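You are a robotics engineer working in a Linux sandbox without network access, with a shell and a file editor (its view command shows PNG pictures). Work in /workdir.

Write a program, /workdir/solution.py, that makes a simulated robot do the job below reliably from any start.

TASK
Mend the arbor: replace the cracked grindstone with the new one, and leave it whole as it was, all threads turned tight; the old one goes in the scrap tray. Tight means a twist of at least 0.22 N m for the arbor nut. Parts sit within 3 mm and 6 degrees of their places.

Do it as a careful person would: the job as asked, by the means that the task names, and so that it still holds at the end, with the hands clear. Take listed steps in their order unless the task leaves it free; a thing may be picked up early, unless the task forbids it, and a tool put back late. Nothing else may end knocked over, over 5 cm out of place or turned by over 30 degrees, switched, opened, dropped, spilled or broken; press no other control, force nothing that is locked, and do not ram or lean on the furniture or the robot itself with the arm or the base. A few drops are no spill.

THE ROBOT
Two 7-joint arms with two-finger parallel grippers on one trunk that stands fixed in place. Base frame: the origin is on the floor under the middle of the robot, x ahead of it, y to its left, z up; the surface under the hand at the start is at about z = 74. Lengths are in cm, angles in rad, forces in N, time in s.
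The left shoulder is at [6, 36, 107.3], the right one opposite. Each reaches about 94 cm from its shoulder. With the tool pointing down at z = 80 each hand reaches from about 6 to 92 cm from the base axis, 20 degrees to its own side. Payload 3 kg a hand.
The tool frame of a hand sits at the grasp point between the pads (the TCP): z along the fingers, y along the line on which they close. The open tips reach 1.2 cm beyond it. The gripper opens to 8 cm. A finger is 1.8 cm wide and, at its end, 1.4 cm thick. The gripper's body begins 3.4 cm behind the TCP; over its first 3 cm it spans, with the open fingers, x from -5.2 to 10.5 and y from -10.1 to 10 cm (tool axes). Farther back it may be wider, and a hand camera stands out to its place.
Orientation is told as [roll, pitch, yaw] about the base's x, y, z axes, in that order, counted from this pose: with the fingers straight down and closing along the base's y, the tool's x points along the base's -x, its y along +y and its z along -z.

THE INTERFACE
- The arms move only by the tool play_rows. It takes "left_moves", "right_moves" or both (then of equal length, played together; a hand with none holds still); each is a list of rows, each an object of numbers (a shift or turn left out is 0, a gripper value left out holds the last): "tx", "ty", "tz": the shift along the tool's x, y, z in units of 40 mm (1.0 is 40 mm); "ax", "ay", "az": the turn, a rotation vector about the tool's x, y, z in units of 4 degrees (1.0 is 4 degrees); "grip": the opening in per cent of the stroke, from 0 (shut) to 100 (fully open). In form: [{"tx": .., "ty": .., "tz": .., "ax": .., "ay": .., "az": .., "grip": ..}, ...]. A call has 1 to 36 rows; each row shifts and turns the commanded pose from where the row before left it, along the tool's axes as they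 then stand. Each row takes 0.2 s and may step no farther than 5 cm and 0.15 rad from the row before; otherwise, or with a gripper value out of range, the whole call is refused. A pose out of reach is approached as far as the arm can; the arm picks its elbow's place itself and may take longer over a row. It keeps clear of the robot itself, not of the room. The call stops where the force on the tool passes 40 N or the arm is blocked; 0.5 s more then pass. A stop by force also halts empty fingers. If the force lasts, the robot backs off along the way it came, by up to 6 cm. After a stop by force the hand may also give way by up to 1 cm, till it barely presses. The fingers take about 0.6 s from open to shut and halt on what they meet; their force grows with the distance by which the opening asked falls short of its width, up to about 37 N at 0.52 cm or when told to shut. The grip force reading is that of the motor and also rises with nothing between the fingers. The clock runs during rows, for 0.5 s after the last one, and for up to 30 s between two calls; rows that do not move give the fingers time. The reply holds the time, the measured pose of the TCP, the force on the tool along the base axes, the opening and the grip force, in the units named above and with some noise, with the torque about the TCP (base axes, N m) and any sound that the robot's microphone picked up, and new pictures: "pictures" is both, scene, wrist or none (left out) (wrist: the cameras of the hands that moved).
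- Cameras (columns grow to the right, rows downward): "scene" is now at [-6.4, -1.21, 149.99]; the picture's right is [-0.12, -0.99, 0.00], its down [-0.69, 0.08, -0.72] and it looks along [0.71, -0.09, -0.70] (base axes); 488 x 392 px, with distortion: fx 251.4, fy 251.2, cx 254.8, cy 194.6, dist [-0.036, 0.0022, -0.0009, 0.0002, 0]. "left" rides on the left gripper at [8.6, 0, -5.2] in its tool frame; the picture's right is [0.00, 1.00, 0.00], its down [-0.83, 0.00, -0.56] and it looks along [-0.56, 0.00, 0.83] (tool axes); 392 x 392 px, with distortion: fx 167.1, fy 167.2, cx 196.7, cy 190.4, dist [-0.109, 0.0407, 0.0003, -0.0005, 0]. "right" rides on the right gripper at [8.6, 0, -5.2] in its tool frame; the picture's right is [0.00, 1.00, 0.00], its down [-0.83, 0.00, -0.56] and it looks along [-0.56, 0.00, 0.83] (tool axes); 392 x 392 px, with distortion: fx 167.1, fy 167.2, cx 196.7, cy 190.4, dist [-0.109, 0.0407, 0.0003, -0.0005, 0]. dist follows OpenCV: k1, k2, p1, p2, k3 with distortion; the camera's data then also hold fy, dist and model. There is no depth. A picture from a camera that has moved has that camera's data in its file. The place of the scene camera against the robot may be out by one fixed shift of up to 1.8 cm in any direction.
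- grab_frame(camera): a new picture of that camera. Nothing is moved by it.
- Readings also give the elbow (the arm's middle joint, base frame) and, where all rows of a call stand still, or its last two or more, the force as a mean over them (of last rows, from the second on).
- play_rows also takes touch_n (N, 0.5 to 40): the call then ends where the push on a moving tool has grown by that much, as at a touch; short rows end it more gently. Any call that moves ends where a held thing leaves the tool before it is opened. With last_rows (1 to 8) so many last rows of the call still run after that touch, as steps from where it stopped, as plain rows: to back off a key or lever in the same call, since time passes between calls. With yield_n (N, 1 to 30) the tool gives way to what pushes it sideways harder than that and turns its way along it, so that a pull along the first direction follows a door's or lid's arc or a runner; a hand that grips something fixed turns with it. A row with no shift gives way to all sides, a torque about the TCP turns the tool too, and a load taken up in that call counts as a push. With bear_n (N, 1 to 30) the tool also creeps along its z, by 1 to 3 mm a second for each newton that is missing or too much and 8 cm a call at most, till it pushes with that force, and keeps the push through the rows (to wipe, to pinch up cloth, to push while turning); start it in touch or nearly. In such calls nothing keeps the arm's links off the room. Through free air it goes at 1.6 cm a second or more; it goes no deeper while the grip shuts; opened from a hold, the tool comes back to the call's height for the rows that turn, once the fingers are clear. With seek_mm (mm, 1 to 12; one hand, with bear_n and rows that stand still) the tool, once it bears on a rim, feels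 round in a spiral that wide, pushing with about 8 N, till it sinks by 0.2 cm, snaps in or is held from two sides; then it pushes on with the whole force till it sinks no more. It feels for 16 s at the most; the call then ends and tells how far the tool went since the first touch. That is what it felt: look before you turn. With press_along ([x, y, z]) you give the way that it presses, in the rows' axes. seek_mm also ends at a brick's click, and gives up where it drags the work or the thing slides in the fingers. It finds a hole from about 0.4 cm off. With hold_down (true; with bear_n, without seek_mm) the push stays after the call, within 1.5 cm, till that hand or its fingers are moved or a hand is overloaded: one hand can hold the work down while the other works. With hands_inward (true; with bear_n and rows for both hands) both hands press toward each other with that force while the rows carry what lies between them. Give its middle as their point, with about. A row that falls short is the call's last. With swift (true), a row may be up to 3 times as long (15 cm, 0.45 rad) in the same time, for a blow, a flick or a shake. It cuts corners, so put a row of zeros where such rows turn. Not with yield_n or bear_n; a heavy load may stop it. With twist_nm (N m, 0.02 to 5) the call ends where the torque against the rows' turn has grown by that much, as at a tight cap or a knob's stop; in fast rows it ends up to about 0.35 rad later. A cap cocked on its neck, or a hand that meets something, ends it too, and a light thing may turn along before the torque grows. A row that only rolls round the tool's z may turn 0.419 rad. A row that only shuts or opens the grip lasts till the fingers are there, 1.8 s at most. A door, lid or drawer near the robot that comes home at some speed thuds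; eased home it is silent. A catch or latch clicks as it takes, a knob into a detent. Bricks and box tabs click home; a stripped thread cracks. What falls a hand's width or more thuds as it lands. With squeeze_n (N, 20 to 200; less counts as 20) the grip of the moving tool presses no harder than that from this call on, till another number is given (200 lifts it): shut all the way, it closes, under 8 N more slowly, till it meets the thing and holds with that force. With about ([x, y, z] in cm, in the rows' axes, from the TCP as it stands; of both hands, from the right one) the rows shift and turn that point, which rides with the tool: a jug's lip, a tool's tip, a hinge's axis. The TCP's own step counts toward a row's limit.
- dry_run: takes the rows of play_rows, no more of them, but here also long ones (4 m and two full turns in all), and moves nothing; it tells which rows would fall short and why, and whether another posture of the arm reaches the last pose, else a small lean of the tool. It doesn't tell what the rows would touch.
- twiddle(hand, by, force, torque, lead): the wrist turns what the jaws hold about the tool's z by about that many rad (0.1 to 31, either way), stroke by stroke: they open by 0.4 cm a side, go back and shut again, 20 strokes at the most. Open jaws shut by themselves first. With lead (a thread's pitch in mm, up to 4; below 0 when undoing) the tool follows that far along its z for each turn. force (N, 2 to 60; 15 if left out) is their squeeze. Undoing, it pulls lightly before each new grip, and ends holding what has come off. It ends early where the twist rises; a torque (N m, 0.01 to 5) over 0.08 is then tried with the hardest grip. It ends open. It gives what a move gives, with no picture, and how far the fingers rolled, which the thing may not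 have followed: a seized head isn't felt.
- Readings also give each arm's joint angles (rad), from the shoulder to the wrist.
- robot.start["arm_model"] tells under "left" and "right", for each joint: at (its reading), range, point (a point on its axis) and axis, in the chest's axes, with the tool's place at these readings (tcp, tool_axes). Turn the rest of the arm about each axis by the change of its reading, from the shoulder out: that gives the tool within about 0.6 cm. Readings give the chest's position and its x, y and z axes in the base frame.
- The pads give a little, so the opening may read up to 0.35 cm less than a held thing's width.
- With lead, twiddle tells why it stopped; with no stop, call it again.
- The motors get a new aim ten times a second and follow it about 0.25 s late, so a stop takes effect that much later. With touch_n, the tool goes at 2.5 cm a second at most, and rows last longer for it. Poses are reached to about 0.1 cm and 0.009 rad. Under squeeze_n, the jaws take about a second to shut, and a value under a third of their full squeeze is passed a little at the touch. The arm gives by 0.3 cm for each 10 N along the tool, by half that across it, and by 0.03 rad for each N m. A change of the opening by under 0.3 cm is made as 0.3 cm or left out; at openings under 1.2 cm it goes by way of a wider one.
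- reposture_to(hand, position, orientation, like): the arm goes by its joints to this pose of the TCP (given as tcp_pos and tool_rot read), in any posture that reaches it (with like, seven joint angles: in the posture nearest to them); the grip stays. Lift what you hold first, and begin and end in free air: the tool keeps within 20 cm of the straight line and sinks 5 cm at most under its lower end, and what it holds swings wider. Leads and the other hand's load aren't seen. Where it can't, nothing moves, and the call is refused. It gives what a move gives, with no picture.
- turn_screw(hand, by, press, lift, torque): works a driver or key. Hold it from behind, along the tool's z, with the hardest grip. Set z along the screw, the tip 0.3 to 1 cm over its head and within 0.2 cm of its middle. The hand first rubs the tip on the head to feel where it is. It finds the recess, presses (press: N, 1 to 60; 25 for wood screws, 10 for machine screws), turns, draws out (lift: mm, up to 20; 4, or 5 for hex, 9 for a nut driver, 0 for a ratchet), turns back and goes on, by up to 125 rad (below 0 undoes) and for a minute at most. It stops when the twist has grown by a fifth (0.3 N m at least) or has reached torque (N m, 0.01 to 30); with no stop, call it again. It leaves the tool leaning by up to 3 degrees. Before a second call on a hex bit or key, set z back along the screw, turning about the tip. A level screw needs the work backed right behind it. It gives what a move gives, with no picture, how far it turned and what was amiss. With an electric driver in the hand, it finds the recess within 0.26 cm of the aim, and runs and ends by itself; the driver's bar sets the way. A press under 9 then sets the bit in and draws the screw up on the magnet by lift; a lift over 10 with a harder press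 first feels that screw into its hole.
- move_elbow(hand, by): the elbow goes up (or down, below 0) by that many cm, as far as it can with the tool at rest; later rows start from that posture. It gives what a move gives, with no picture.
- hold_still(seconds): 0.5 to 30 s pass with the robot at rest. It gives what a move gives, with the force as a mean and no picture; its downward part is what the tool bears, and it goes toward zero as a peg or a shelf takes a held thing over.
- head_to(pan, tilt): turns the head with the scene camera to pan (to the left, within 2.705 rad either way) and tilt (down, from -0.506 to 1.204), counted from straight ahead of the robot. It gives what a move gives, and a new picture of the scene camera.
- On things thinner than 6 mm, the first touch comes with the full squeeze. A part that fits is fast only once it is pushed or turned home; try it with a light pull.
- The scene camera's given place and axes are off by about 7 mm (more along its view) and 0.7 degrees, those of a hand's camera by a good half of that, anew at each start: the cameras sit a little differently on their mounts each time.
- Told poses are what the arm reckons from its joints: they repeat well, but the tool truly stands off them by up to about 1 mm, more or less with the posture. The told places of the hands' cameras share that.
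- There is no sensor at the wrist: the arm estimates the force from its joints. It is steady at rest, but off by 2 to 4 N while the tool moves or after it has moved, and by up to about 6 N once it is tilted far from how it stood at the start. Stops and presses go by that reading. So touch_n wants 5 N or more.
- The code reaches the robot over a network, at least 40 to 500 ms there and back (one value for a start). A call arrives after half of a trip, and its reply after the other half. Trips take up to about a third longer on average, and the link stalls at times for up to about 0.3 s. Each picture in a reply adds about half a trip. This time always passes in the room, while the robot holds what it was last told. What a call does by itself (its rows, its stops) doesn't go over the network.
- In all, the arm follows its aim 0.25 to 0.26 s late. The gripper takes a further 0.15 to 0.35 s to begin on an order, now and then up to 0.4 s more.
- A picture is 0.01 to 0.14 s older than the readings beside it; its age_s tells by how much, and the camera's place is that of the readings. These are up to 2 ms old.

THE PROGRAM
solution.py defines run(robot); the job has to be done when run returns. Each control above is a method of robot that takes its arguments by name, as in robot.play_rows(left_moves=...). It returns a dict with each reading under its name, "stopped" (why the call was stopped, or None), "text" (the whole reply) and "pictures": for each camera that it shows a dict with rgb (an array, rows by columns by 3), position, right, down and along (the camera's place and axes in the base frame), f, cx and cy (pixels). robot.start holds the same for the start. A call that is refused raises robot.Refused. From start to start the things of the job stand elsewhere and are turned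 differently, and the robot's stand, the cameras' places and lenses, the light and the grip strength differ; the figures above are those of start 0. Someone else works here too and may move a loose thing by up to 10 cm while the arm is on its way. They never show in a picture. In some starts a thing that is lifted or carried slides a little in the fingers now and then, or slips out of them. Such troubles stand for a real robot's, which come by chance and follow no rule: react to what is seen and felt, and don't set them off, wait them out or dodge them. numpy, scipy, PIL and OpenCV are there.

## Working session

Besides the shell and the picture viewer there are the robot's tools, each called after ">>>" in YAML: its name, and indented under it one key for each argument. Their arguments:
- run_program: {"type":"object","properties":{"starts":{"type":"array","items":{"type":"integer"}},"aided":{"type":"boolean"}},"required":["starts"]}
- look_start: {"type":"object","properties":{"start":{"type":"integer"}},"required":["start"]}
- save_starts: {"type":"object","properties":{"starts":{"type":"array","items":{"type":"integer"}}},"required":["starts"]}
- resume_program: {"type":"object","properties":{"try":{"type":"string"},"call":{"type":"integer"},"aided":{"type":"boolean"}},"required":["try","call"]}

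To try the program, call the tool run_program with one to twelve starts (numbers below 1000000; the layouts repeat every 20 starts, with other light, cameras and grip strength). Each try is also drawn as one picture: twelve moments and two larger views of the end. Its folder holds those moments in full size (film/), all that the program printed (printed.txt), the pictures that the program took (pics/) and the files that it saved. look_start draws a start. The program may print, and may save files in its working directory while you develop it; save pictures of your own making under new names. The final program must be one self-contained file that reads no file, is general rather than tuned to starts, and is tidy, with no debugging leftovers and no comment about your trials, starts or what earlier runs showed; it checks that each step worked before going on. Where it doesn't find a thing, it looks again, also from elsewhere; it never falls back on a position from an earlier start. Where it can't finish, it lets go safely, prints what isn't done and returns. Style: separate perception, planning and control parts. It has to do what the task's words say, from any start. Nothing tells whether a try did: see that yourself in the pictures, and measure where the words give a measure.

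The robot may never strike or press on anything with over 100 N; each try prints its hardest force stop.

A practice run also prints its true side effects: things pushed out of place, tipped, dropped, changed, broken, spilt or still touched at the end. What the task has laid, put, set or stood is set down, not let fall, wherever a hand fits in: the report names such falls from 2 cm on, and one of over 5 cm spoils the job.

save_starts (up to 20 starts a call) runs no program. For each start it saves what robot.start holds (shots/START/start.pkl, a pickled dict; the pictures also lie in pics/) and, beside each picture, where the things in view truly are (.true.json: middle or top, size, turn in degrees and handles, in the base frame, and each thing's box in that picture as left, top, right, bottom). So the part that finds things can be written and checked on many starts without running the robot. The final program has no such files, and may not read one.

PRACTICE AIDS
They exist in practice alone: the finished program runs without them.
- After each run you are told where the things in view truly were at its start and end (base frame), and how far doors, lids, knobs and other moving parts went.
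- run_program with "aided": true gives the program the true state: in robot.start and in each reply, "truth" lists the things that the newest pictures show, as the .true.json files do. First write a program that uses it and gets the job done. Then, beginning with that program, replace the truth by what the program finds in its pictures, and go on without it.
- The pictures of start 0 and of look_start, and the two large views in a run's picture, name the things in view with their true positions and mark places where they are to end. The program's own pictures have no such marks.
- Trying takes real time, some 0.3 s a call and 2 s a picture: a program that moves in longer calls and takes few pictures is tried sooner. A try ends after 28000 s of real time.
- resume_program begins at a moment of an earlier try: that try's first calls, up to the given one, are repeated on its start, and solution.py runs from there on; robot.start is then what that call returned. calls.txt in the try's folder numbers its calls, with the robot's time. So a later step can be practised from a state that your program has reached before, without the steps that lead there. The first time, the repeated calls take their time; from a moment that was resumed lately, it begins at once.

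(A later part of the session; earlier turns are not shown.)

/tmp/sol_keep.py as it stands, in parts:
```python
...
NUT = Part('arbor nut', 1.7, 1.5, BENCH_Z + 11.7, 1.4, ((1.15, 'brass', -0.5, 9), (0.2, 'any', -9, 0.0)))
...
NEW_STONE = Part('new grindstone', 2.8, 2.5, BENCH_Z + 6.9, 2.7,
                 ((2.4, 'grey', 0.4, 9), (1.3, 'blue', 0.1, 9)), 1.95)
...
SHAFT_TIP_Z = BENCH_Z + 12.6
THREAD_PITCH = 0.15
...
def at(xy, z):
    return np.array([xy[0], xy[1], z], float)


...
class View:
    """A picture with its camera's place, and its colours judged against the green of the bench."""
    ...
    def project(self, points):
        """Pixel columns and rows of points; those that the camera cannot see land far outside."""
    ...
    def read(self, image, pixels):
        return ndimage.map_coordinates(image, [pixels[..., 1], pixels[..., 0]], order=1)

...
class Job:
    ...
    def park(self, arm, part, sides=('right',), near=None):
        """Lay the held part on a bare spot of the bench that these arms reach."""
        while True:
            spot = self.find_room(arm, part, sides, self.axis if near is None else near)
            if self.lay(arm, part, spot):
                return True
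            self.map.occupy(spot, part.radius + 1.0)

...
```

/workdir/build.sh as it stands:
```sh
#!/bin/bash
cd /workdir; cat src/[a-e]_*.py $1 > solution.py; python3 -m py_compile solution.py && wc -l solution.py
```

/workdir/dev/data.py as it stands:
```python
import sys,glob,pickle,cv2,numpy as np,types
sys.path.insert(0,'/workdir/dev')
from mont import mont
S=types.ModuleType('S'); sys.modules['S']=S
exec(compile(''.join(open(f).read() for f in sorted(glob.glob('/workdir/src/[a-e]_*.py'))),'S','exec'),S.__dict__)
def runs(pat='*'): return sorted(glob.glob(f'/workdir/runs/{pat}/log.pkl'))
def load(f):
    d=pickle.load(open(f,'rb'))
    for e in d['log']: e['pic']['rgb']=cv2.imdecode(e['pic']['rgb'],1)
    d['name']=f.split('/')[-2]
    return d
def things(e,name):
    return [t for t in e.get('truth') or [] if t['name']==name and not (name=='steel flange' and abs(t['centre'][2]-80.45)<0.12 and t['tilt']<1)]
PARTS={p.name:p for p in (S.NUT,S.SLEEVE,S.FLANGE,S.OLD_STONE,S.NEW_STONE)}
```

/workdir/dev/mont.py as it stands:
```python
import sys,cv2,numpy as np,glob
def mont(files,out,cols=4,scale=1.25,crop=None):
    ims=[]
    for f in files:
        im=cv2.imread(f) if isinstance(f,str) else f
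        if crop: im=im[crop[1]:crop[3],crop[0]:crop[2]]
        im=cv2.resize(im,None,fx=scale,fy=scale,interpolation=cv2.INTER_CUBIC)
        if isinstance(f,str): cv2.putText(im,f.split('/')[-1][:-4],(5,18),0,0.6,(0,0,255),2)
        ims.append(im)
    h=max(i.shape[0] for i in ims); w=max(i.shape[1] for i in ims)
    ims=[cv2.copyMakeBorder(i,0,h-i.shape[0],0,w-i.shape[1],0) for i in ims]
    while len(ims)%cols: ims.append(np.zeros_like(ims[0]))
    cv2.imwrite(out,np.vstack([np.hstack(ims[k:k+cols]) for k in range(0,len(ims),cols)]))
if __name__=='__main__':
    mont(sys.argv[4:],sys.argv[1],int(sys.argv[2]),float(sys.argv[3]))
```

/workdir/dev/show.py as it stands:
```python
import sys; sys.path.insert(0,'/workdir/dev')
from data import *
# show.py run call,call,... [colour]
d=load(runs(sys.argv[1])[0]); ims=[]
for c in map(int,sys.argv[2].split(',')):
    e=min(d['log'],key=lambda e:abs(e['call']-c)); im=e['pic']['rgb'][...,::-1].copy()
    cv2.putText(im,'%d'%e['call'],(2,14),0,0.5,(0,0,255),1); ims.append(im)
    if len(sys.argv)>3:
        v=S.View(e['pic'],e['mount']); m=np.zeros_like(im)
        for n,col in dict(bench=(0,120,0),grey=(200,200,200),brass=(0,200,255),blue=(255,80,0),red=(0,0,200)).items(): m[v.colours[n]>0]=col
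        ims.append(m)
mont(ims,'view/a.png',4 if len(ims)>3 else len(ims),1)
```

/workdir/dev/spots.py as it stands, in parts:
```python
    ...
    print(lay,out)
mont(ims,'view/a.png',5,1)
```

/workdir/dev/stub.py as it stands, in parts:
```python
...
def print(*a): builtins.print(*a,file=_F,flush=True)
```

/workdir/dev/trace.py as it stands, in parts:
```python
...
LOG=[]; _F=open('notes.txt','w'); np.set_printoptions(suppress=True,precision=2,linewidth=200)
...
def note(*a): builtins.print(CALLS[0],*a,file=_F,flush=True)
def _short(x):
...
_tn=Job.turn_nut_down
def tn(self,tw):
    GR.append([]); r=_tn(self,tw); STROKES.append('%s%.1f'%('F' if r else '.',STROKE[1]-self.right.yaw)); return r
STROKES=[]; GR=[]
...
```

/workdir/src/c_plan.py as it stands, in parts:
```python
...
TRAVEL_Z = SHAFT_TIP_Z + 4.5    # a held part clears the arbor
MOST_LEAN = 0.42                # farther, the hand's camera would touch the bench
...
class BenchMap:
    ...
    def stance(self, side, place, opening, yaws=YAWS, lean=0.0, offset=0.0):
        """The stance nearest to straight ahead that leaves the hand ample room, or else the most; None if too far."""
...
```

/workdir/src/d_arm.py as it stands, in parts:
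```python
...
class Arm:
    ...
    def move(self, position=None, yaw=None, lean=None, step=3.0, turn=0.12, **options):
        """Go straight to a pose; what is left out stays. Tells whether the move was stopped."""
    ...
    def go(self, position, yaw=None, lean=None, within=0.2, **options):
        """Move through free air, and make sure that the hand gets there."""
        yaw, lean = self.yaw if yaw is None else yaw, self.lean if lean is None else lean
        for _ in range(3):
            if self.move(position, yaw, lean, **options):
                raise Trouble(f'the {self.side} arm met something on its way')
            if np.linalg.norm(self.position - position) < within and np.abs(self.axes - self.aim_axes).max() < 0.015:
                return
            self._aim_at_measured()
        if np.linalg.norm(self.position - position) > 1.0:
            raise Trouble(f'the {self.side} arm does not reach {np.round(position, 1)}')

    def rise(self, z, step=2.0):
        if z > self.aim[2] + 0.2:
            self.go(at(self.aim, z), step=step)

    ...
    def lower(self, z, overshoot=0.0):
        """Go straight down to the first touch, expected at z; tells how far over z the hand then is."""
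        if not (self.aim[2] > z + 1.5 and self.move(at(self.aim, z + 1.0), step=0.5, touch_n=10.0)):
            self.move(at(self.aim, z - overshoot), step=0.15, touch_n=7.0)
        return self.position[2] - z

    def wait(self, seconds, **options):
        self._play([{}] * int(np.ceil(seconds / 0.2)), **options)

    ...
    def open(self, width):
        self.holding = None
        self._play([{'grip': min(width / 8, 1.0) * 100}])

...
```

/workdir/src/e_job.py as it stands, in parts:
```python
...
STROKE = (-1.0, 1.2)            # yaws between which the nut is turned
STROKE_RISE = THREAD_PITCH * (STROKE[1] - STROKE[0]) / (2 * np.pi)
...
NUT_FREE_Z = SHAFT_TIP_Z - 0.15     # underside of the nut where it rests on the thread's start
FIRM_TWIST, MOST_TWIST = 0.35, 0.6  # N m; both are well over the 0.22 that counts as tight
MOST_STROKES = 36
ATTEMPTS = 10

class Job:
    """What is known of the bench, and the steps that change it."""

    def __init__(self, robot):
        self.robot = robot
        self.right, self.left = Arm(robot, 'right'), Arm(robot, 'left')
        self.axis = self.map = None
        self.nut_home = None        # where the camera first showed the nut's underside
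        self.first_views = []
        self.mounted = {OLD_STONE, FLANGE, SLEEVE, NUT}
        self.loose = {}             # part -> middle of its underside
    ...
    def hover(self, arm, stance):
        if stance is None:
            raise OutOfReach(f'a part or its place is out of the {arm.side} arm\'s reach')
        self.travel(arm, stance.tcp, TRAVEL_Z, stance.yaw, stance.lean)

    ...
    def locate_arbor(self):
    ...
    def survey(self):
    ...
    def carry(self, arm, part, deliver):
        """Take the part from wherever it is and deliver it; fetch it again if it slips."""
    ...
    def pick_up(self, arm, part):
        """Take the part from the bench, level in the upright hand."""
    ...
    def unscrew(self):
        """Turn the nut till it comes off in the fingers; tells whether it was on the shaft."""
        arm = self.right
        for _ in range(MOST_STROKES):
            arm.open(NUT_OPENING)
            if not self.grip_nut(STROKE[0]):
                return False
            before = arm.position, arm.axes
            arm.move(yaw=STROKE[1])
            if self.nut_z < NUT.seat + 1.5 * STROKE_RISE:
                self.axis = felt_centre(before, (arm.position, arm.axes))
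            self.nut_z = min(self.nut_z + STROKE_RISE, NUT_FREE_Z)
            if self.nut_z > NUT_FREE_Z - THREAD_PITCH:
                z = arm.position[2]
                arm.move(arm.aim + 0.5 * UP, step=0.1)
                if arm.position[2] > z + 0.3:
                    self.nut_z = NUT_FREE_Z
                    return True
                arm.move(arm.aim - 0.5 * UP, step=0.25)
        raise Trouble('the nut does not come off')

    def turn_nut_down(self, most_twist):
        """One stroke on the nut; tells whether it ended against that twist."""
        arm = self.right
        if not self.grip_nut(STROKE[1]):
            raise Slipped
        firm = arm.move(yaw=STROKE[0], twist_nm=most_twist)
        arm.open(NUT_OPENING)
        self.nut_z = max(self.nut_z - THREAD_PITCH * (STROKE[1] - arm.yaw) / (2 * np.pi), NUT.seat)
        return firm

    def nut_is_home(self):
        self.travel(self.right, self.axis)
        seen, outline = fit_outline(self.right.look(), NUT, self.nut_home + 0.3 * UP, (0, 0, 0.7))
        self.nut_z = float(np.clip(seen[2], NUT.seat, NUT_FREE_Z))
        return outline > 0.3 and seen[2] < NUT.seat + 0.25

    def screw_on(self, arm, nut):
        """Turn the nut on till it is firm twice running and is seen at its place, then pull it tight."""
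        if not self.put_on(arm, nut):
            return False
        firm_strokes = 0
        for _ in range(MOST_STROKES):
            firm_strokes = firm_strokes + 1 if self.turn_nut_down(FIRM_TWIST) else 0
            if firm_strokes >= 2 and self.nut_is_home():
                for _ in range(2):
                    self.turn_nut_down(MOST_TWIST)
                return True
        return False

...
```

>>> run_program:
  starts: [75,78]
  aided: true

```text
start 75: the program ran to its end; ended at 123 s after 92 calls; force stops 0; side effects: none; picture: runs/040_start75/film.png
truly, at the start (base frame, cm): new grindstone middle [78.0, -26.4, 75.2], turned 161.0 degrees; steel flange middle [71.5, -21.0, 83.8], turned -90.0 degrees; arbor nut middle [71.5, -21.0, 86.4], turned -90.0 degrees; cracked grindstone middle [71.5, -21.0, 82.1], turned -90.0 degrees; arbor tray top [69.9, 1.9, 74.4], turned -80.0 degrees
truly, at the end (base frame, cm): new grindstone middle [78.0, -26.4, 75.2], turned 161.0 degrees; steel flange middle [71.5, -21.0, 83.8], turned -90.0 degrees; spacer sleeve middle [71.5, -21.0, 85.0], turned -90.0 degrees; arbor nut middle [71.5, -21.0, 86.4], turned -101.0 degrees; cracked grindstone middle [71.5, -21.0, 82.1], turned -90.0 degrees; arbor tray top [69.9, 1.9, 74.4], turned -80.0 degrees; leaflet middle [94.9, -29.9, 87.3], turned -90.0 degrees; scrap tray middle [69.9, 1.9, 75.5], turned -80.0 degrees; brown mailer right front ear middle [55.3, 39.9, 74.1], turned to -0.0 degrees (shut 90.0, open 0.0); brown mailer front wall middle [55.2, 52.0, 74.1], turned to -0.0 degrees (shut 90.0, open 0.0); brown mailer right outer wall middle [64.8, 38.5, 74.1], turned to -0.0 degrees (shut 90.0, open 0.0); brown mailer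 right wall top middle [64.8, 34.5, 74.1], turned to 0.0 degrees (shut 90.0, open 0.0); brown mailer right inner wall middle [64.8, 30.6, 74.1], turned to 0.0 degrees (shut 90.0, open 0.0); polish bar middle [64.0, 18.5, 74.8], turned 3.0 degrees; dressing stick middle [79.5, 18.5, 74.8], turned -4.0 degrees; brown mailer middle [64.8, 52.0, 74.1], turned -90.0 degrees
truly, parts that move: brown mailer right front ear turns from 90 (shut) to 0 (open) degrees: -0 at the start, -0 to -0 on the way, -0 at the end; brown mailer front wall turns from 90 (shut) to 0 (open) degrees: -0 at the start, -0 to -0 on the way, -0 at the end; brown mailer right outer wall turns from 90 (shut) to 0 (open) degrees: -0 at the start, -0 to -0 on the way, -0 at the end; brown mailer right wall top turns from 90 (shut) to 0 (open) degrees: 0 at the start, 0 to 0 on the way, 0 at the end; brown mailer right inner wall turns from 90 (shut) to 0 (open) degrees: 0 at the start, 0 to 0 on the way, 0 at the end
[-90.0]
sq 20.0 g 16.9 -0.8 give 0.002 [-97.0] | sq 24.0 g 23.8 -0.8 give 0.003 [-99.0] | sq 28.0 g 30.2 -0.8 give 0.002 [-101.0] | sq 60.0 g 30.1 -0.8 give 0.002 [-101.0] | sq 60.0 g 29.6 -0.8 give 0.001 [-102.0] | 
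sq 60.0 g 29.5 0.8 give 0.011 [-57.0] | 
sq 20.0 g 17.6 -1.0 give 0.000 [-96.0] | sq 20.0 g 17.8 -1.0 give 0.000 [-97.0] | sq 24.0 g 23.5 -1.0 give 0.000 [-99.0] | sq 28.0 g 29.8 -1.0 give 0.002 [-101.0] | sq 60.0 g 29.4 -1.0 give 0.000 [-101.0] |

start 78: the program ran to its end; ended at 145 s after 94 calls; force stops 0; side effects: none; picture: runs/040_start78/film.png
truly, at the start (base frame, cm): new grindstone middle [57.7, -43.9, 75.2], turned 91.0 degrees; steel flange middle [56.5, -16.0, 83.8], turned -90.0 degrees; spacer sleeve middle [56.5, -16.0, 85.0], turned -90.0 degrees; arbor nut middle [56.5, -16.0, 86.4], turned -90.0 degrees; cracked grindstone middle [56.5, -16.0, 82.1], turned -90.0 degrees; arbor tray top [53.8, 5.5, 74.4], turned -63.0 degrees; scrap tray middle [53.8, 5.5, 75.5], turned -63.0 degrees; polish bar middle [49.0, 23.5, 74.8], turned 3.0 degrees; dressing stick middle [64.5, 23.5, 74.8], turned -4.0 degrees; brown mailer right inner wall middle [49.8, 35.6, 74.1], turned to 0.0 degrees (shut 90.0, open 0.0); leaflet middle [78.3, -3.1, 87.3], turned -76.0 degrees
truly, at the end (base frame, cm): new grindstone middle [57.7, -43.9, 75.2], turned 91.0 degrees; steel flange middle [56.5, -16.0, 83.8], turned -90.0 degrees; spacer sleeve middle [56.5, -16.0, 85.0], turned -90.0 degrees; arbor nut middle [56.5, -16.0, 86.4], turned -104.0 degrees; cracked grindstone middle [56.5, -16.0, 82.1], turned -90.0 degrees; arbor tray top [53.8, 5.5, 74.4], turned -63.0 degrees; leaflet middle [78.3, -3.1, 87.3], turned -76.0 degrees; scrap tray middle [53.8, 5.5, 75.5], turned -63.0 degrees; brown mailer right front ear middle [40.3, 44.9, 74.1], turned to -0.0 degrees (shut 90.0, open 0.0); brown mailer right wall top middle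 [49.8, 39.5, 74.1], turned to 0.0 degrees (shut 90.0, open 0.0); brown mailer right inner wall middle [49.8, 35.6, 74.1], turned to 0.0 degrees (shut 90.0, open 0.0); brown mailer right outer wall middle [49.8, 43.5, 74.1], turned to -0.0 degrees (shut 90.0, open 0.0); polish bar middle [49.0, 23.5, 74.8], turned 3.0 degrees; brown mailer right back ear middle [59.2, 44.9, 74.1], turned to 0.0 degrees (shut 90.0, open 0.0); brown mailer front wall middle [40.2, 57.0, 74.1], turned to -0.0 degrees (shut 90.0, open 0.0); brown mailer middle [49.8, 57.0, 74.1], turned -90.0 degrees
truly, parts that move: brown mailer right inner wall turns from 90 (shut) to 0 (open) degrees: 0 at the start, 0 to 0 on the way, 0 at the end; brown mailer right wall top turns from 90 (shut) to 0 (open) degrees: 0 at the start, 0 to 0 on the way, 0 at the end; brown mailer right front ear turns from 90 (shut) to 0 (open) degrees: -0 at the start, -0 to -0 on the way, -0 at the end; brown mailer right outer wall turns from 90 (shut) to 0 (open) degrees: -0 at the start, -0 to -0 on the way, -0 at the end; brown mailer right back ear turns from 90 (shut) to 0 (open) degrees: 0 at the start, 0 to 0 on the way, 0 at the end; brown mailer front wall turns from 90 (shut) to 0 (open) degrees: -0 at the start, -0 to -0 on the way, -0 at the end; brown mailer back wall turns from 90 (shut) to 0 (open) degrees: -0 at the start, -0 to -0 on the way, -0 at the end
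[-90.0]
sq 20.0 g 16.6 -0.8 give 0.011 [-95.0] | sq 24.0 g 21.2 -0.8 give 0.011 [-96.0] | sq 28.0 g 24.5 -0.8 give 0.011 [-98.0] | sq 60.0 g 43.1 -0.8 give 0.008 [-104.0] | sq 60.0 g 42.8 -0.8 give 0.010 [-104.0] | 
sq 60.0 g 42.3 0.8 give 0.000 [-59.0] | 
sq 20.0 g 21.0 -1.0 give 0.000 [-96.0] | sq 20.0 g 16.7 -1.0 give 0.002 [-96.0] | sq 24.0 g 21.3 -1.0 give 0.010 [-97.0] | sq 28.0 g 24.8 -1.0 give 0.000 [-99.0] | sq 60.0 g 43.0 -1.0 give 0.012 [-104.0] |
```

```bash
cd /workdir && python - <<'E'
p='src/e_job.py'; s=open(p).read()
def rep(a,b):
    global s
    assert a in s,a
    s=s.replace(a,b)
rep("FIRM_TWIST, MOST_TWIST = 0.35, 0.6  # N m; both are well over the 0.22 that counts as tight\n","FIRM_TWIST = 0.35                   # N m; well over the 0.22 that counts as tight\n")
rep('''    def turn_nut_down(self, most_twist):
        """One stroke on the nut; tells whether it ended against that twist."""''','''    def turn_nut_down(self, **limit):
        """One stroke on the nut; tells whether it ended at the limit."""''')
rep("firm = arm.move(yaw=STROKE[0], twist_nm=most_twist)","firm = arm.move(yaw=STROKE[0], **limit)")
rep("seen[2] < NUT.seat + 0.25","seen[2] < NUT.seat + THREAD_PITCH")
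rep('''        """Turn the nut on till it is firm twice running and is seen at its place, then pull it tight."""
''','''        """Turn the nut on till it is firm twice running and is seen at its place, then pull it tight.

        A stopped stroke may swing back and ease the nut, so the last ones run on while the fingers slide round it.
        """
''')
rep("self.turn_nut_down(FIRM_TWIST)","self.turn_nut_down(twist_nm=FIRM_TWIST)")
rep('''                for _ in range(2):
                    self.turn_nut_down(MOST_TWIST)
''','''                for _ in range(3):
                    self.turn_nut_down()
''')
open(p,'w').write(s)
p='dev/trace.py'; s=open(p).read()
rep("def tn(self,tw):","def tn(self,**tw):"); rep("_tn(self,tw)","_tn(self,**tw)")
open(p,'w').write(s)
E
grep -h "nut seen" runs/03[3467]*/notes.txt | sed 's/.*array(\[ *[-0-9.]* *, *[-0-9.]* *, *\([0-9.]*\) *\]), \(....\).*/\1 \2/' | sort | tr '\n' ';'
```

```text
85.61 0.58;85.62 0.59;85.64 0.53;85.64 0.58;85.64 0.58;85.64 0.63;85.65 0.57;85.65 0.58;85.65 0.61;85.65 0.61;85.66 0.63;85.66 0.64;85.66 0.65;85.67 0.57;85.67 0.58;85.67 0.58;85.67 0.60;85.67 0.60;85.68 0.55;85.68 0.60;85.68 0.62;85.68 0.64;85.68 0.68;85.69 0.56;85.69 0.63;85.7 0.60;85.7 0.62;85.7 0.62;85.71 0.60;85.71 0.66;85.72 0.58;
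```

```bash
cd /workdir && python - <<'E'
import sys; sys.path.insert(0,'/workdir/dev')
from data import *
ex={}
for f in runs('028*')+runs('03[0-6]*'):
    d=pickle.load(open(f,'rb')); last={}
    for e in d['log']:
        for n in PARTS:
            for t in things(e,n):
                last[n]=t['tilt']
                if t['centre'][2]<76 and t['tilt'] in (0,180) and np.hypot(*(e['tcp'][:2]-t['centre'][:2]))<1 and e['tcp'][2]<83 and not e['holding']: ex[n,t['tilt']]=(e,t)
    fl=[n for n,v in last.items() if v>90]
    if fl: print(f.split('/')[-2],fl)
ims=[]
for k in sorted(ex):
    e,t=ex[k]; q=dict(e['pic']); q['rgb']=cv2.imdecode(q['rgb'],1); v=S.View(q,e['mount']); c=np.int32(v.project(np.array(t['centre'])))
    im=cv2.resize(q['rgb'][max(c[1]-45,0):c[1]+45,c[0]-45:c[0]+45,::-1],(270,270),interpolation=cv2.INTER_CUBIC); cv2.putText(im,'%s %d'%k,(2,14),0,0.5,(0,0,255),1); ims.append(im)
mont(ims,'view/a.png',6,1)
E
```

```text
031_start22 ['steel flange']
031_start28 ['arbor nut']
031_start30 ['new grindstone']
031_start31 ['arbor nut']
032_start28 ['arbor nut']
032_start30 ['arbor nut', 'steel flange']
032_start31 ['arbor nut', 'steel flange', 'cracked grindstone', 'new grindstone', 'spacer sleeve']
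032_start36 ['spacer sleeve', 'cracked grindstone']
033_start32 ['arbor nut']
034_start56 ['arbor nut']
036_start21 ['steel flange', 'cracked grindstone', 'new grindstone', 'spacer sleeve']
036_start22 ['arbor nut']
036_start28 ['arbor nut']
036_start31 ['arbor nut', 'steel flange']
036_start36 ['cracked grindstone']
036_start59 ['cracked grindstone', 'spacer sleeve']
```

View /workdir/view/a.png

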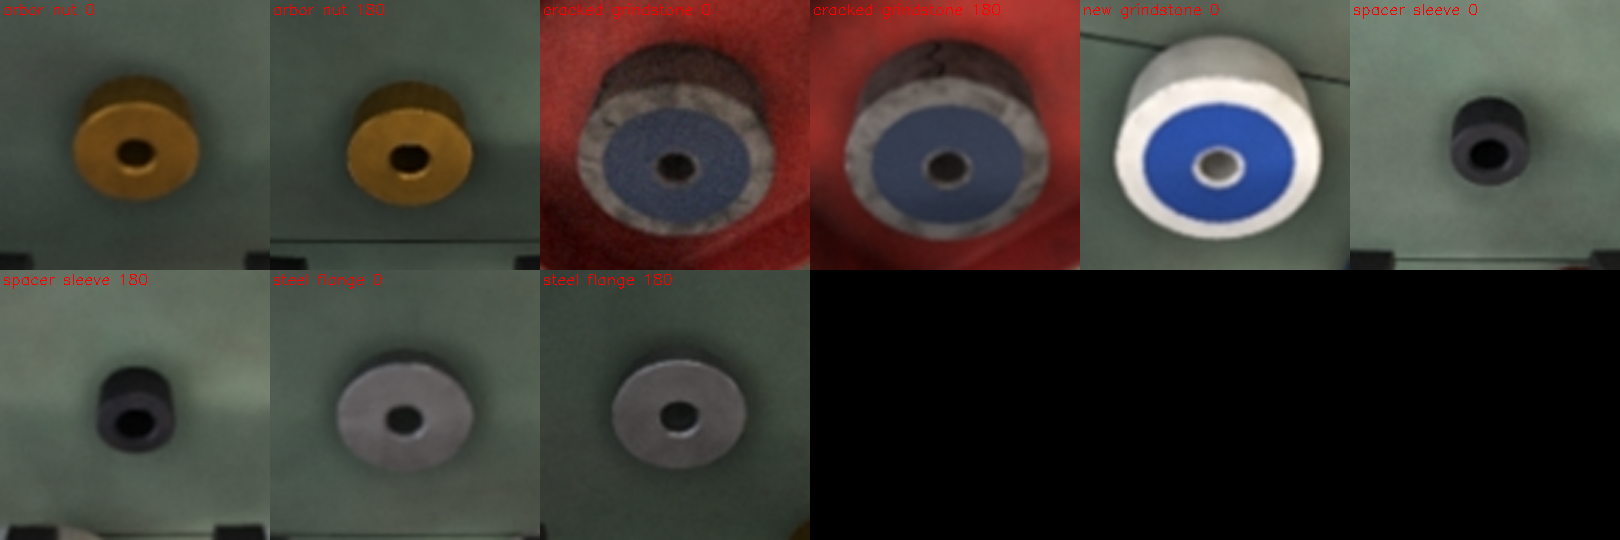

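View /workdir/start0/pics/000_scene.png

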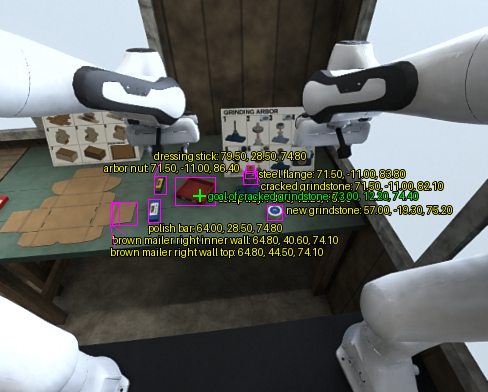

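```bash
cd /workdir && python - <<'E'
p='src/e_job.py'; s=open(p).read()
def rep(a,b):
    global s
    assert a in s,a
    s=s.replace(a,b)
rep('''            arm.move(yaw=STROKE[1])
            if self.nut_z < NUT.seat + 1.5 * STROKE_RISE:
''','''            if arm.move(yaw=STROKE[1]):
                continue
            if self.nut_z < NUT.seat + 1.5 * STROKE_RISE:
''')
open(p,'w').write(s)
E
./build.sh; awk 'length>120{print FILENAME": "FNR": "length}' solution.py; python - <<'E'
import ast,re
src=open('/workdir/solution.py').read(); t=ast.parse(src)
names=set()
for n in ast.walk(t):
    if isinstance(n,(ast.FunctionDef,ast.ClassDef)): names.add(n.name)
    if isinstance(n,ast.Name) and isinstance(n.ctx,ast.Store): names.add(n.id)
    if isinstance(n,ast.alias): names.add(n.asname or n.name)
    if isinstance(n,ast.arg): names.add(n.arg)
    if isinstance(n,ast.Attribute) and isinstance(n.ctx,ast.Store): names.add(n.attr)
print([n for n in names if len(re.findall(r'\b'+n+r'\b',src))<2])
for f in ast.walk(t):
    if isinstance(f,ast.FunctionDef):
        used={n.id for n in ast.walk(f) if isinstance(n,ast.Name) and isinstance(n.ctx,ast.Load)}
        st={n.id for n in ast.walk(f) if isinstance(n,ast.Name) and isinstance(n.ctx,ast.Store)}|{a.arg for a in f.args.args}
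        u=st-used-{'_','self'}
        if u: print(f.name,u)
E
sed -n '/^REST = /,/^ATTEMPTS/p' solution.py
```

```text
1135 solution.py
[]
REST = {'left': (42.0, 38.0), 'right': (50.0, -30.0)}
LOOKOUTS = ((55, -12), (45, -25), (50, 5), (68, -15), (35, -10))
SURVEY_OFFSETS = ((-2, -18), (-8, 0), (-2, 14), (-6, 26), (-18, 12), (-18, -12), (6, -8), (6, 8))
INSPECTION_OFFSETS = ((1, 0), (2, -6), (7, 0), (2, 6), (-5, 0))
CALIBRATION_POSES = ((0, 4.0, 0.0), (0, 0, -1.0), (0, 0, 1.2), (-4, 0.5, 0.0), (3, 4.0, 0.0), (0, 0, 0.0))
LOOK_HEIGHT = 5.0               # over the gripping pose, for a close look at a part
STROKE = (-1.0, 1.2)            # yaws between which the nut is turned
STROKE_RISE = THREAD_PITCH * (STROKE[1] - STROKE[0]) / (2 * np.pi)
NUT_OPENING = 2 * NUT.radius + 1.1
NUT_FREE_Z = SHAFT_TIP_Z - 0.15     # underside of the nut where it rests on the thread's start
FIRM_TWIST = 0.35                   # N m; well over the 0.22 that counts as tight
MOST_STROKES = 36
ATTEMPTS = 10
```

```bash
cd /workdir && python - <<'E'
p='src/e_job.py'; s=open(p).read()
a=s.index("REST = {"); b=s.index("\n\nclass Job:")
s=s[:a]+'''REST = {'left': (42.0, 38.0), 'right': (50.0, -30.0)}

# Where the hand looks from: for the arbor; round the arbor; round a part; over the nut (x, z and yaw).
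LOOKOUTS = ((55, -12), (45, -25), (50, 5), (68, -15), (35, -10))
SURVEY_OFFSETS = ((-2, -18), (-8, 0), (-2, 14), (-6, 26), (-18, 12), (-18, -12), (6, -8), (6, 8))
INSPECTION_OFFSETS = ((1, 0), (2, -6), (7, 0), (2, 6), (-5, 0))
CALIBRATION_POSES = ((0, 4.0, 0.0), (0, 0, -1.0), (0, 0, 1.2), (-4, 0.5, 0.0), (3, 4.0, 0.0), (0, 0, 0.0))
LOOK_HEIGHT = 5.0                   # over the gripping pose, for a close look at a part

STROKE = (-1.0, 1.2)                # yaws between which the nut is turned
STROKE_RISE = THREAD_PITCH * (STROKE[1] - STROKE[0]) / (2 * np.pi)
NUT_OPENING = 2 * NUT.radius + 1.1
NUT_FREE_Z = SHAFT_TIP_Z - 0.15     # underside of the nut where it rests on the thread's start
FIRM_TWIST = 0.35                   # N m; well over the 0.22 that counts as tight
MOST_STROKES = 36
ATTEMPTS = 10
'''+s[b:]
open(p,'w').write(s)
E
cat > dev/far.py <<'E'


_run2=run
def run(robot):
    job=Job(robot); arm=job.right
    try:
        job.locate_arbor(); job.survey(); P=NEW_STONE
        home=job.loose[P].copy()
        for rel,stale in (((17,-19),(10,-19)),((9,-37.5),(8,-28)),((0,-9.6),(-4,-18)),((-19,-12),(-11,-12)),((7.5,0),(8,-9))):
            job.pick_up(arm,P)
            xy=job.axis+rel; st=None
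            for lean in (0.0,0.3,MOST_LEAN):
                s=job.map.stance('right',at(xy,76.7+lean*2),7.0,lean=lean)
                if s and (st is None or s.room>st.room+0.3): st=s
            note('## PLACE',rel,_short(st)); job.hover(arm,st); arm.lower(st.tcp[2]+0.5,1.5); arm.open(7.2); arm.wait(1.0); arm.rise(TRAVEL_Z)
            job.loose[P]=at(job.axis+stale,74)
            job.carry(arm,P,job.park); note('## OK',job.loose[P][:2]-job.axis)
    finally:
        pickle.dump(dict(log=LOG,axis=job.axis),open('log.pkl','wb'))
E
cat dev/trace.py dev/far.py > dev/tf.py; ./build.sh dev/tf.py
```

```text
1245 solution.py
```

>>> run_program:
  starts: [12]
  aided: true

```text
start 12: the program crashed; ended at 77 s after 40 calls; force stops 0; side effects: none; picture: runs/041_start12/film.png
truly, at the start (base frame, cm): new grindstone middle [81.4, -30.2, 75.2], turned 130.0 degrees; steel flange middle [71.5, -11.0, 83.8], turned -90.0 degrees; arbor nut middle [71.5, -11.0, 86.4], turned -90.0 degrees; cracked grindstone middle [71.5, -11.0, 82.1], turned -90.0 degrees; arbor tray top [61.6, 6.2, 74.4], turned -72.0 degrees; scrap tray middle [61.6, 6.2, 75.5], turned -72.0 degrees; polish bar middle [64.0, 28.5, 74.8], turned 3.0 degrees
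truly, at the end (base frame, cm): new grindstone middle [81.1, -29.9, 75.2], turned 129.0 degrees; steel flange middle [71.5, -11.0, 83.8], turned -90.0 degrees; arbor nut middle [71.5, -11.0, 86.4], turned -90.0 degrees; cracked grindstone middle [71.5, -11.0, 82.1], turned -90.0 degrees; arbor tray top [61.6, 6.2, 74.4], turned -72.0 degrees; leaflet middle [98.4, -16.9, 87.3], turned -86.0 degrees; brown mailer right front ear middle [55.3, 49.9, 74.1], turned to -0.0 degrees (shut 90.0, open 0.0); scrap tray middle [61.6, 6.2, 75.5], turned -72.0 degrees; polish bar middle [64.0, 28.5, 74.8], turned 3.0 degrees; brown mailer right inner wall middle [64.8, 40.6, 74.1], turned to 0.0 degrees (shut 90.0, open 0.0); brown mailer right wall top middle [64.8, 44.5, 74.1], turned to 0.0 degrees (shut 90.0, open 0.0); brown mailer right outer wall middle [64.8, 48.5, 74.1], turned to -0.0 degrees (shut 90.0, open 0.0)
truly, parts that move: brown mailer right front ear turns from 90 (shut) to 0 (open) degrees: -0 at the start, -0 to -0 on the way, -0 at the end; brown mailer right inner wall turns from 90 (shut) to 0 (open) degrees: 0 at the start, 0 to 0 on the way, 0 at the end; brown mailer right wall top turns from 90 (shut) to 0 (open) degrees: 0 at the start, 0 to 0 on the way, 0 at the end; brown mailer right outer wall turns from 90 (shut) to 0 (open) degrees: -0 at the start, -0 to -0 on the way, -0 at the end
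Traceback (most recent call last):
  File "solution.py", line 1236, in run
    job.pick_up(arm,P)
    ~~~~~~~~~~~^^^^^^^
  File "solution.py", line 917, in pick_up
    if self.take_level(arm, part, place, stance):
       ~~~~~~~~~~~~~~~^^^^^^^^^^^^^^^^^^^^^^^^^^
  File "solution.py", line 1159, in g
    try: r=f(*a,**k)
           ~^^^^^^^^
  File "solution.py", line 937, in take_level
    arm.rise(TRAVEL_Z)
    ~~~~~~~~^^^^^^^^^^
  File "solution.py", line 642, in rise
    self.go(at(self.aim, z), step=step)
    ~~~~~~~^^^^^^^^^^^^^^^^^^^^^^^^^^^^
  File "solution.py", line 632, in go
    if self.move(position, yaw, lean, **options):
       ~~~~~~~~~^^^^^^^^^^^^^^^^^^^^^^^^^^^^^^^^
  File "solution.py", line 624, in move
    if self._play(rows, **options):
       ~~~~~~~~~~^^^^^^^^^^^^^^^^^
  File "solution.py", line 602, in _play
    self._take_reading(self.robot.play_rows(**{f'{self.side}_moves': rows}, **options))
    ~~~~~~~~~~~~~~~~~~^^^^^^^^^^^^^^^^^^^^^^^^^^^^^^^^^^^^^^^^^^^^^^^^^^^^^^^^^^^^^^^^^
  File "solution.py", line 1190, in take
    try: _take(self,r)
         ~~~~~^^^^^^^^
  File "solution.py", line 598, in _take_reading
    raise Slipped
<run_path>.Slipped
```

```bash
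cd /workdir && grep -E "##|!!|STOP|retrieve|search|take_level|close_on" runs/041_start12/notes.txt | cut -c1-170
```

```text
40    STOP stopped in row 4 (right hand): the held thing left the tool; the commanded pose is now the [81.44, -30.11, 83.11]
40 !! slip new grindstone [  9.93 -19.07   9.11] gap 2.22 ['g', 'take_level', 'rise', 'go', 'move']
```

```bash
cd /workdir && cat > dev/far.py <<'E'


def run(robot):
    job=Job(robot); arm=job.right
    try:
        job.locate_arbor(); job.survey(); P=NEW_STONE
        for rel,stale in (((17,-19),(10,-19)),((9,-37.5),(8,-28)),((0,-9.6),(-4,-18)),((-19,-12),(-11,-12)),((7.5,0),(8,-9))):
            def place(arm,P):
                xy=job.axis+rel; st=None
                for lean in (0.0,0.3,MOST_LEAN):
                    s=job.map.stance('right',at(xy,76.7+lean*2),7.0,lean=lean)
                    if s and (st is None or s.room>st.room+0.3): st=s
                note('## PLACE',rel,_short(st))
                if st is None: return job.park(arm,P)
                job.hover(arm,st); arm.lower(st.tcp[2]+0.5,1.5); arm.open(7.2); arm.wait(1.0); arm.rise(TRAVEL_Z)
                job.loose[P]=at(job.axis+stale,74); return True
            job.carry(arm,P,place)
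            job.carry(arm,P,job.park); note('## OK',job.loose[P][:2]-job.axis)
    except Trouble as e: print(e)
    finally:
        pickle.dump(dict(log=LOG,axis=job.axis),open('log.pkl','wb'))
E
cat dev/trace.py dev/far.py > dev/tf.py; ./build.sh dev/tf.py
```

```text
1247 solution.py
```

>>> run_program:
  starts: [12]
  aided: true

```text
start 12: the program ran to its end; ended at 424 s after 213 calls; force stops 0; side effects: none; picture: runs/042_start12/film.png
truly, at the start (base frame, cm): new grindstone middle [81.4, -30.2, 75.2], turned 130.0 degrees; steel flange middle [71.5, -11.0, 83.8], turned -90.0 degrees; arbor nut middle [71.5, -11.0, 86.4], turned -90.0 degrees; cracked grindstone middle [71.5, -11.0, 82.1], turned -90.0 degrees; arbor tray top [61.6, 6.2, 74.4], turned -72.0 degrees; scrap tray middle [61.6, 6.2, 75.5], turned -72.0 degrees; polish bar middle [64.0, 28.5, 74.8], turned 3.0 degrees
truly, at the end (base frame, cm): new grindstone middle [80.4, -49.3, 76.8], turned 2.0 degrees; steel flange middle [71.5, -11.0, 83.8], turned -90.0 degrees; arbor nut middle [71.5, -11.0, 86.4], turned -90.0 degrees; cracked grindstone middle [71.5, -11.0, 82.1], turned -90.0 degrees; arbor tray top [61.6, 6.2, 74.4], turned -72.0 degrees; scrap tray middle [61.6, 6.2, 75.5], turned -72.0 degrees; leaflet middle [99.3, -16.7, 87.3], turned -85.0 degrees
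truly, parts that move: brown mailer right front ear turns from 90 (shut) to 0 (open) degrees: -0 at the start, -0 to -0 on the way, -0 at the end; brown mailer right inner wall turns from 90 (shut) to 0 (open) degrees: 0 at the start, 0 to 0 on the way, 0 at the end; brown mailer right wall top turns from 90 (shut) to 0 (open) degrees: 0 at the start, 0 to 0 on the way, 0 at the end; brown mailer right outer wall turns from 90 (shut) to 0 (open) degrees: -0 at the start, -0 to -0 on the way, -0 at the end
the left arm does not reach [ 58.  -21.5  91.1]
```

```bash
cd /workdir && grep -E "##|!!|STOP|retrieve|search|take_level|close_on" runs/042_start12/notes.txt | grep -v "left the tool" | cut -c1-150
```

```text
40    take_level right new grindstone [ 81.51 -30.03  74.  ] Stance[ 81.51 -30.03  76.7 ] yaw 0.0 lean 0.00 open 7.4 room 2.6 -> True
40 ## PLACE (17, -19) Stance[ 88.51 -30.06  77.3 ] yaw 0.0 lean 0.30 open 7.0 room 0.4
53    take_level right new grindstone [ 81.51 -30.06  74.  ] Stance[ 81.51 -30.06  76.7 ] yaw 0.0 lean 0.00 open 7.4 room 2.6 -> False
65 > retrieve right new grindstone [ 88.8  -30.01  76.63] [-0.51 -0.05  0.86]
72    close_on new grindstone False gap 5.58 -> True
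92    take_level right new grindstone [ 71.51 -26.56  74.  ] Stance[ 71.51 -26.56  76.7 ] yaw 0.0 lean 0.00 open 7.4 room 2.7 -> True
100 ## OK [ -0.07 -15.4 ]
111    take_level right new grindstone [ 71.44 -26.46  74.  ] Stance[ 71.44 -26.46  76.7 ] yaw 0.0 lean 0.00 open 7.4 room 2.6 -> True
111 ## PLACE (9, -37.5) Stance[ 80.51 -48.56  77.54] yaw -1.5 lean 0.42 open 7.0 room 1.0
125    take_level right new grindstone [ 79.51 -39.06  74.  ] Stance[ 79.51 -39.06  76.7 ] yaw 0.0 lean 0.00 open 7.4 room 3.2 -> False
127 > search_for right new grindstone
186 > retrieve right new grindstone [99.58  4.34 79.16] [-0.31  0.95  0.07]
186 !! OutOfReach a part or its place is out of the right arm's reach in hover [('right', array([76.31, -3.43, 91.17]), 7.53, None), ('left', array([ 
190 > search_for left new grindstone
212 !! Trouble the left arm does not reach [ 58.  -21.5  91.1] in hover [('right', array([ 50.01, -29.95, 110.12]), 7.53, None), ('left', array([ 57.2
```

```bash
cd /workdir && awk '$1>=125 && $1<=186' runs/042_start12/notes.txt | grep -v hover | cut -c1-170; python dev/show.py 042_start12 127,129,131,186
```

```text
125    find_part new grindstone [ 79.51 -39.06  74.  ] 1.50 -> None
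125    take_level right new grindstone [ 79.51 -39.06  74.  ] Stance[ 79.51 -39.06  76.7 ] yaw 0.0 lean 0.00 open 7.4 room 3.2 -> False
127    find_part new grindstone [ 79.48 -39.04  74.  ] 14 -> None
127 > search_for right new grindstone
132    newcomers [[81.0, -51.6]]
145    newcomers [[81.0, -51.6], [81.0, -46.6], [90.0, -52.1]]
164    newcomers [[81.0, -51.6], [73.0, -15.6], [81.0, -46.6], [101.5, 5.9], [47.5, 9.9], [90.0, -52.1], [47.5, -12.6], [47.5, -8.6]]
176    de 0.42 [ 72.8  -13.57   0.08   1.16  -0.01]
176    fit_pose new grindstone [ 73.01 -15.56  75.96] -> None
186    de 0.92 [99.58  4.34  2.29  1.5   1.89]
186    fit_pose new grindstone [101.51   5.94  75.96] -> [[99.58  4.34 79.16],[-0.31  0.95  0.07]]
186 > retrieve right new grindstone [99.58  4.34 79.16] [-0.31  0.95  0.07]
```

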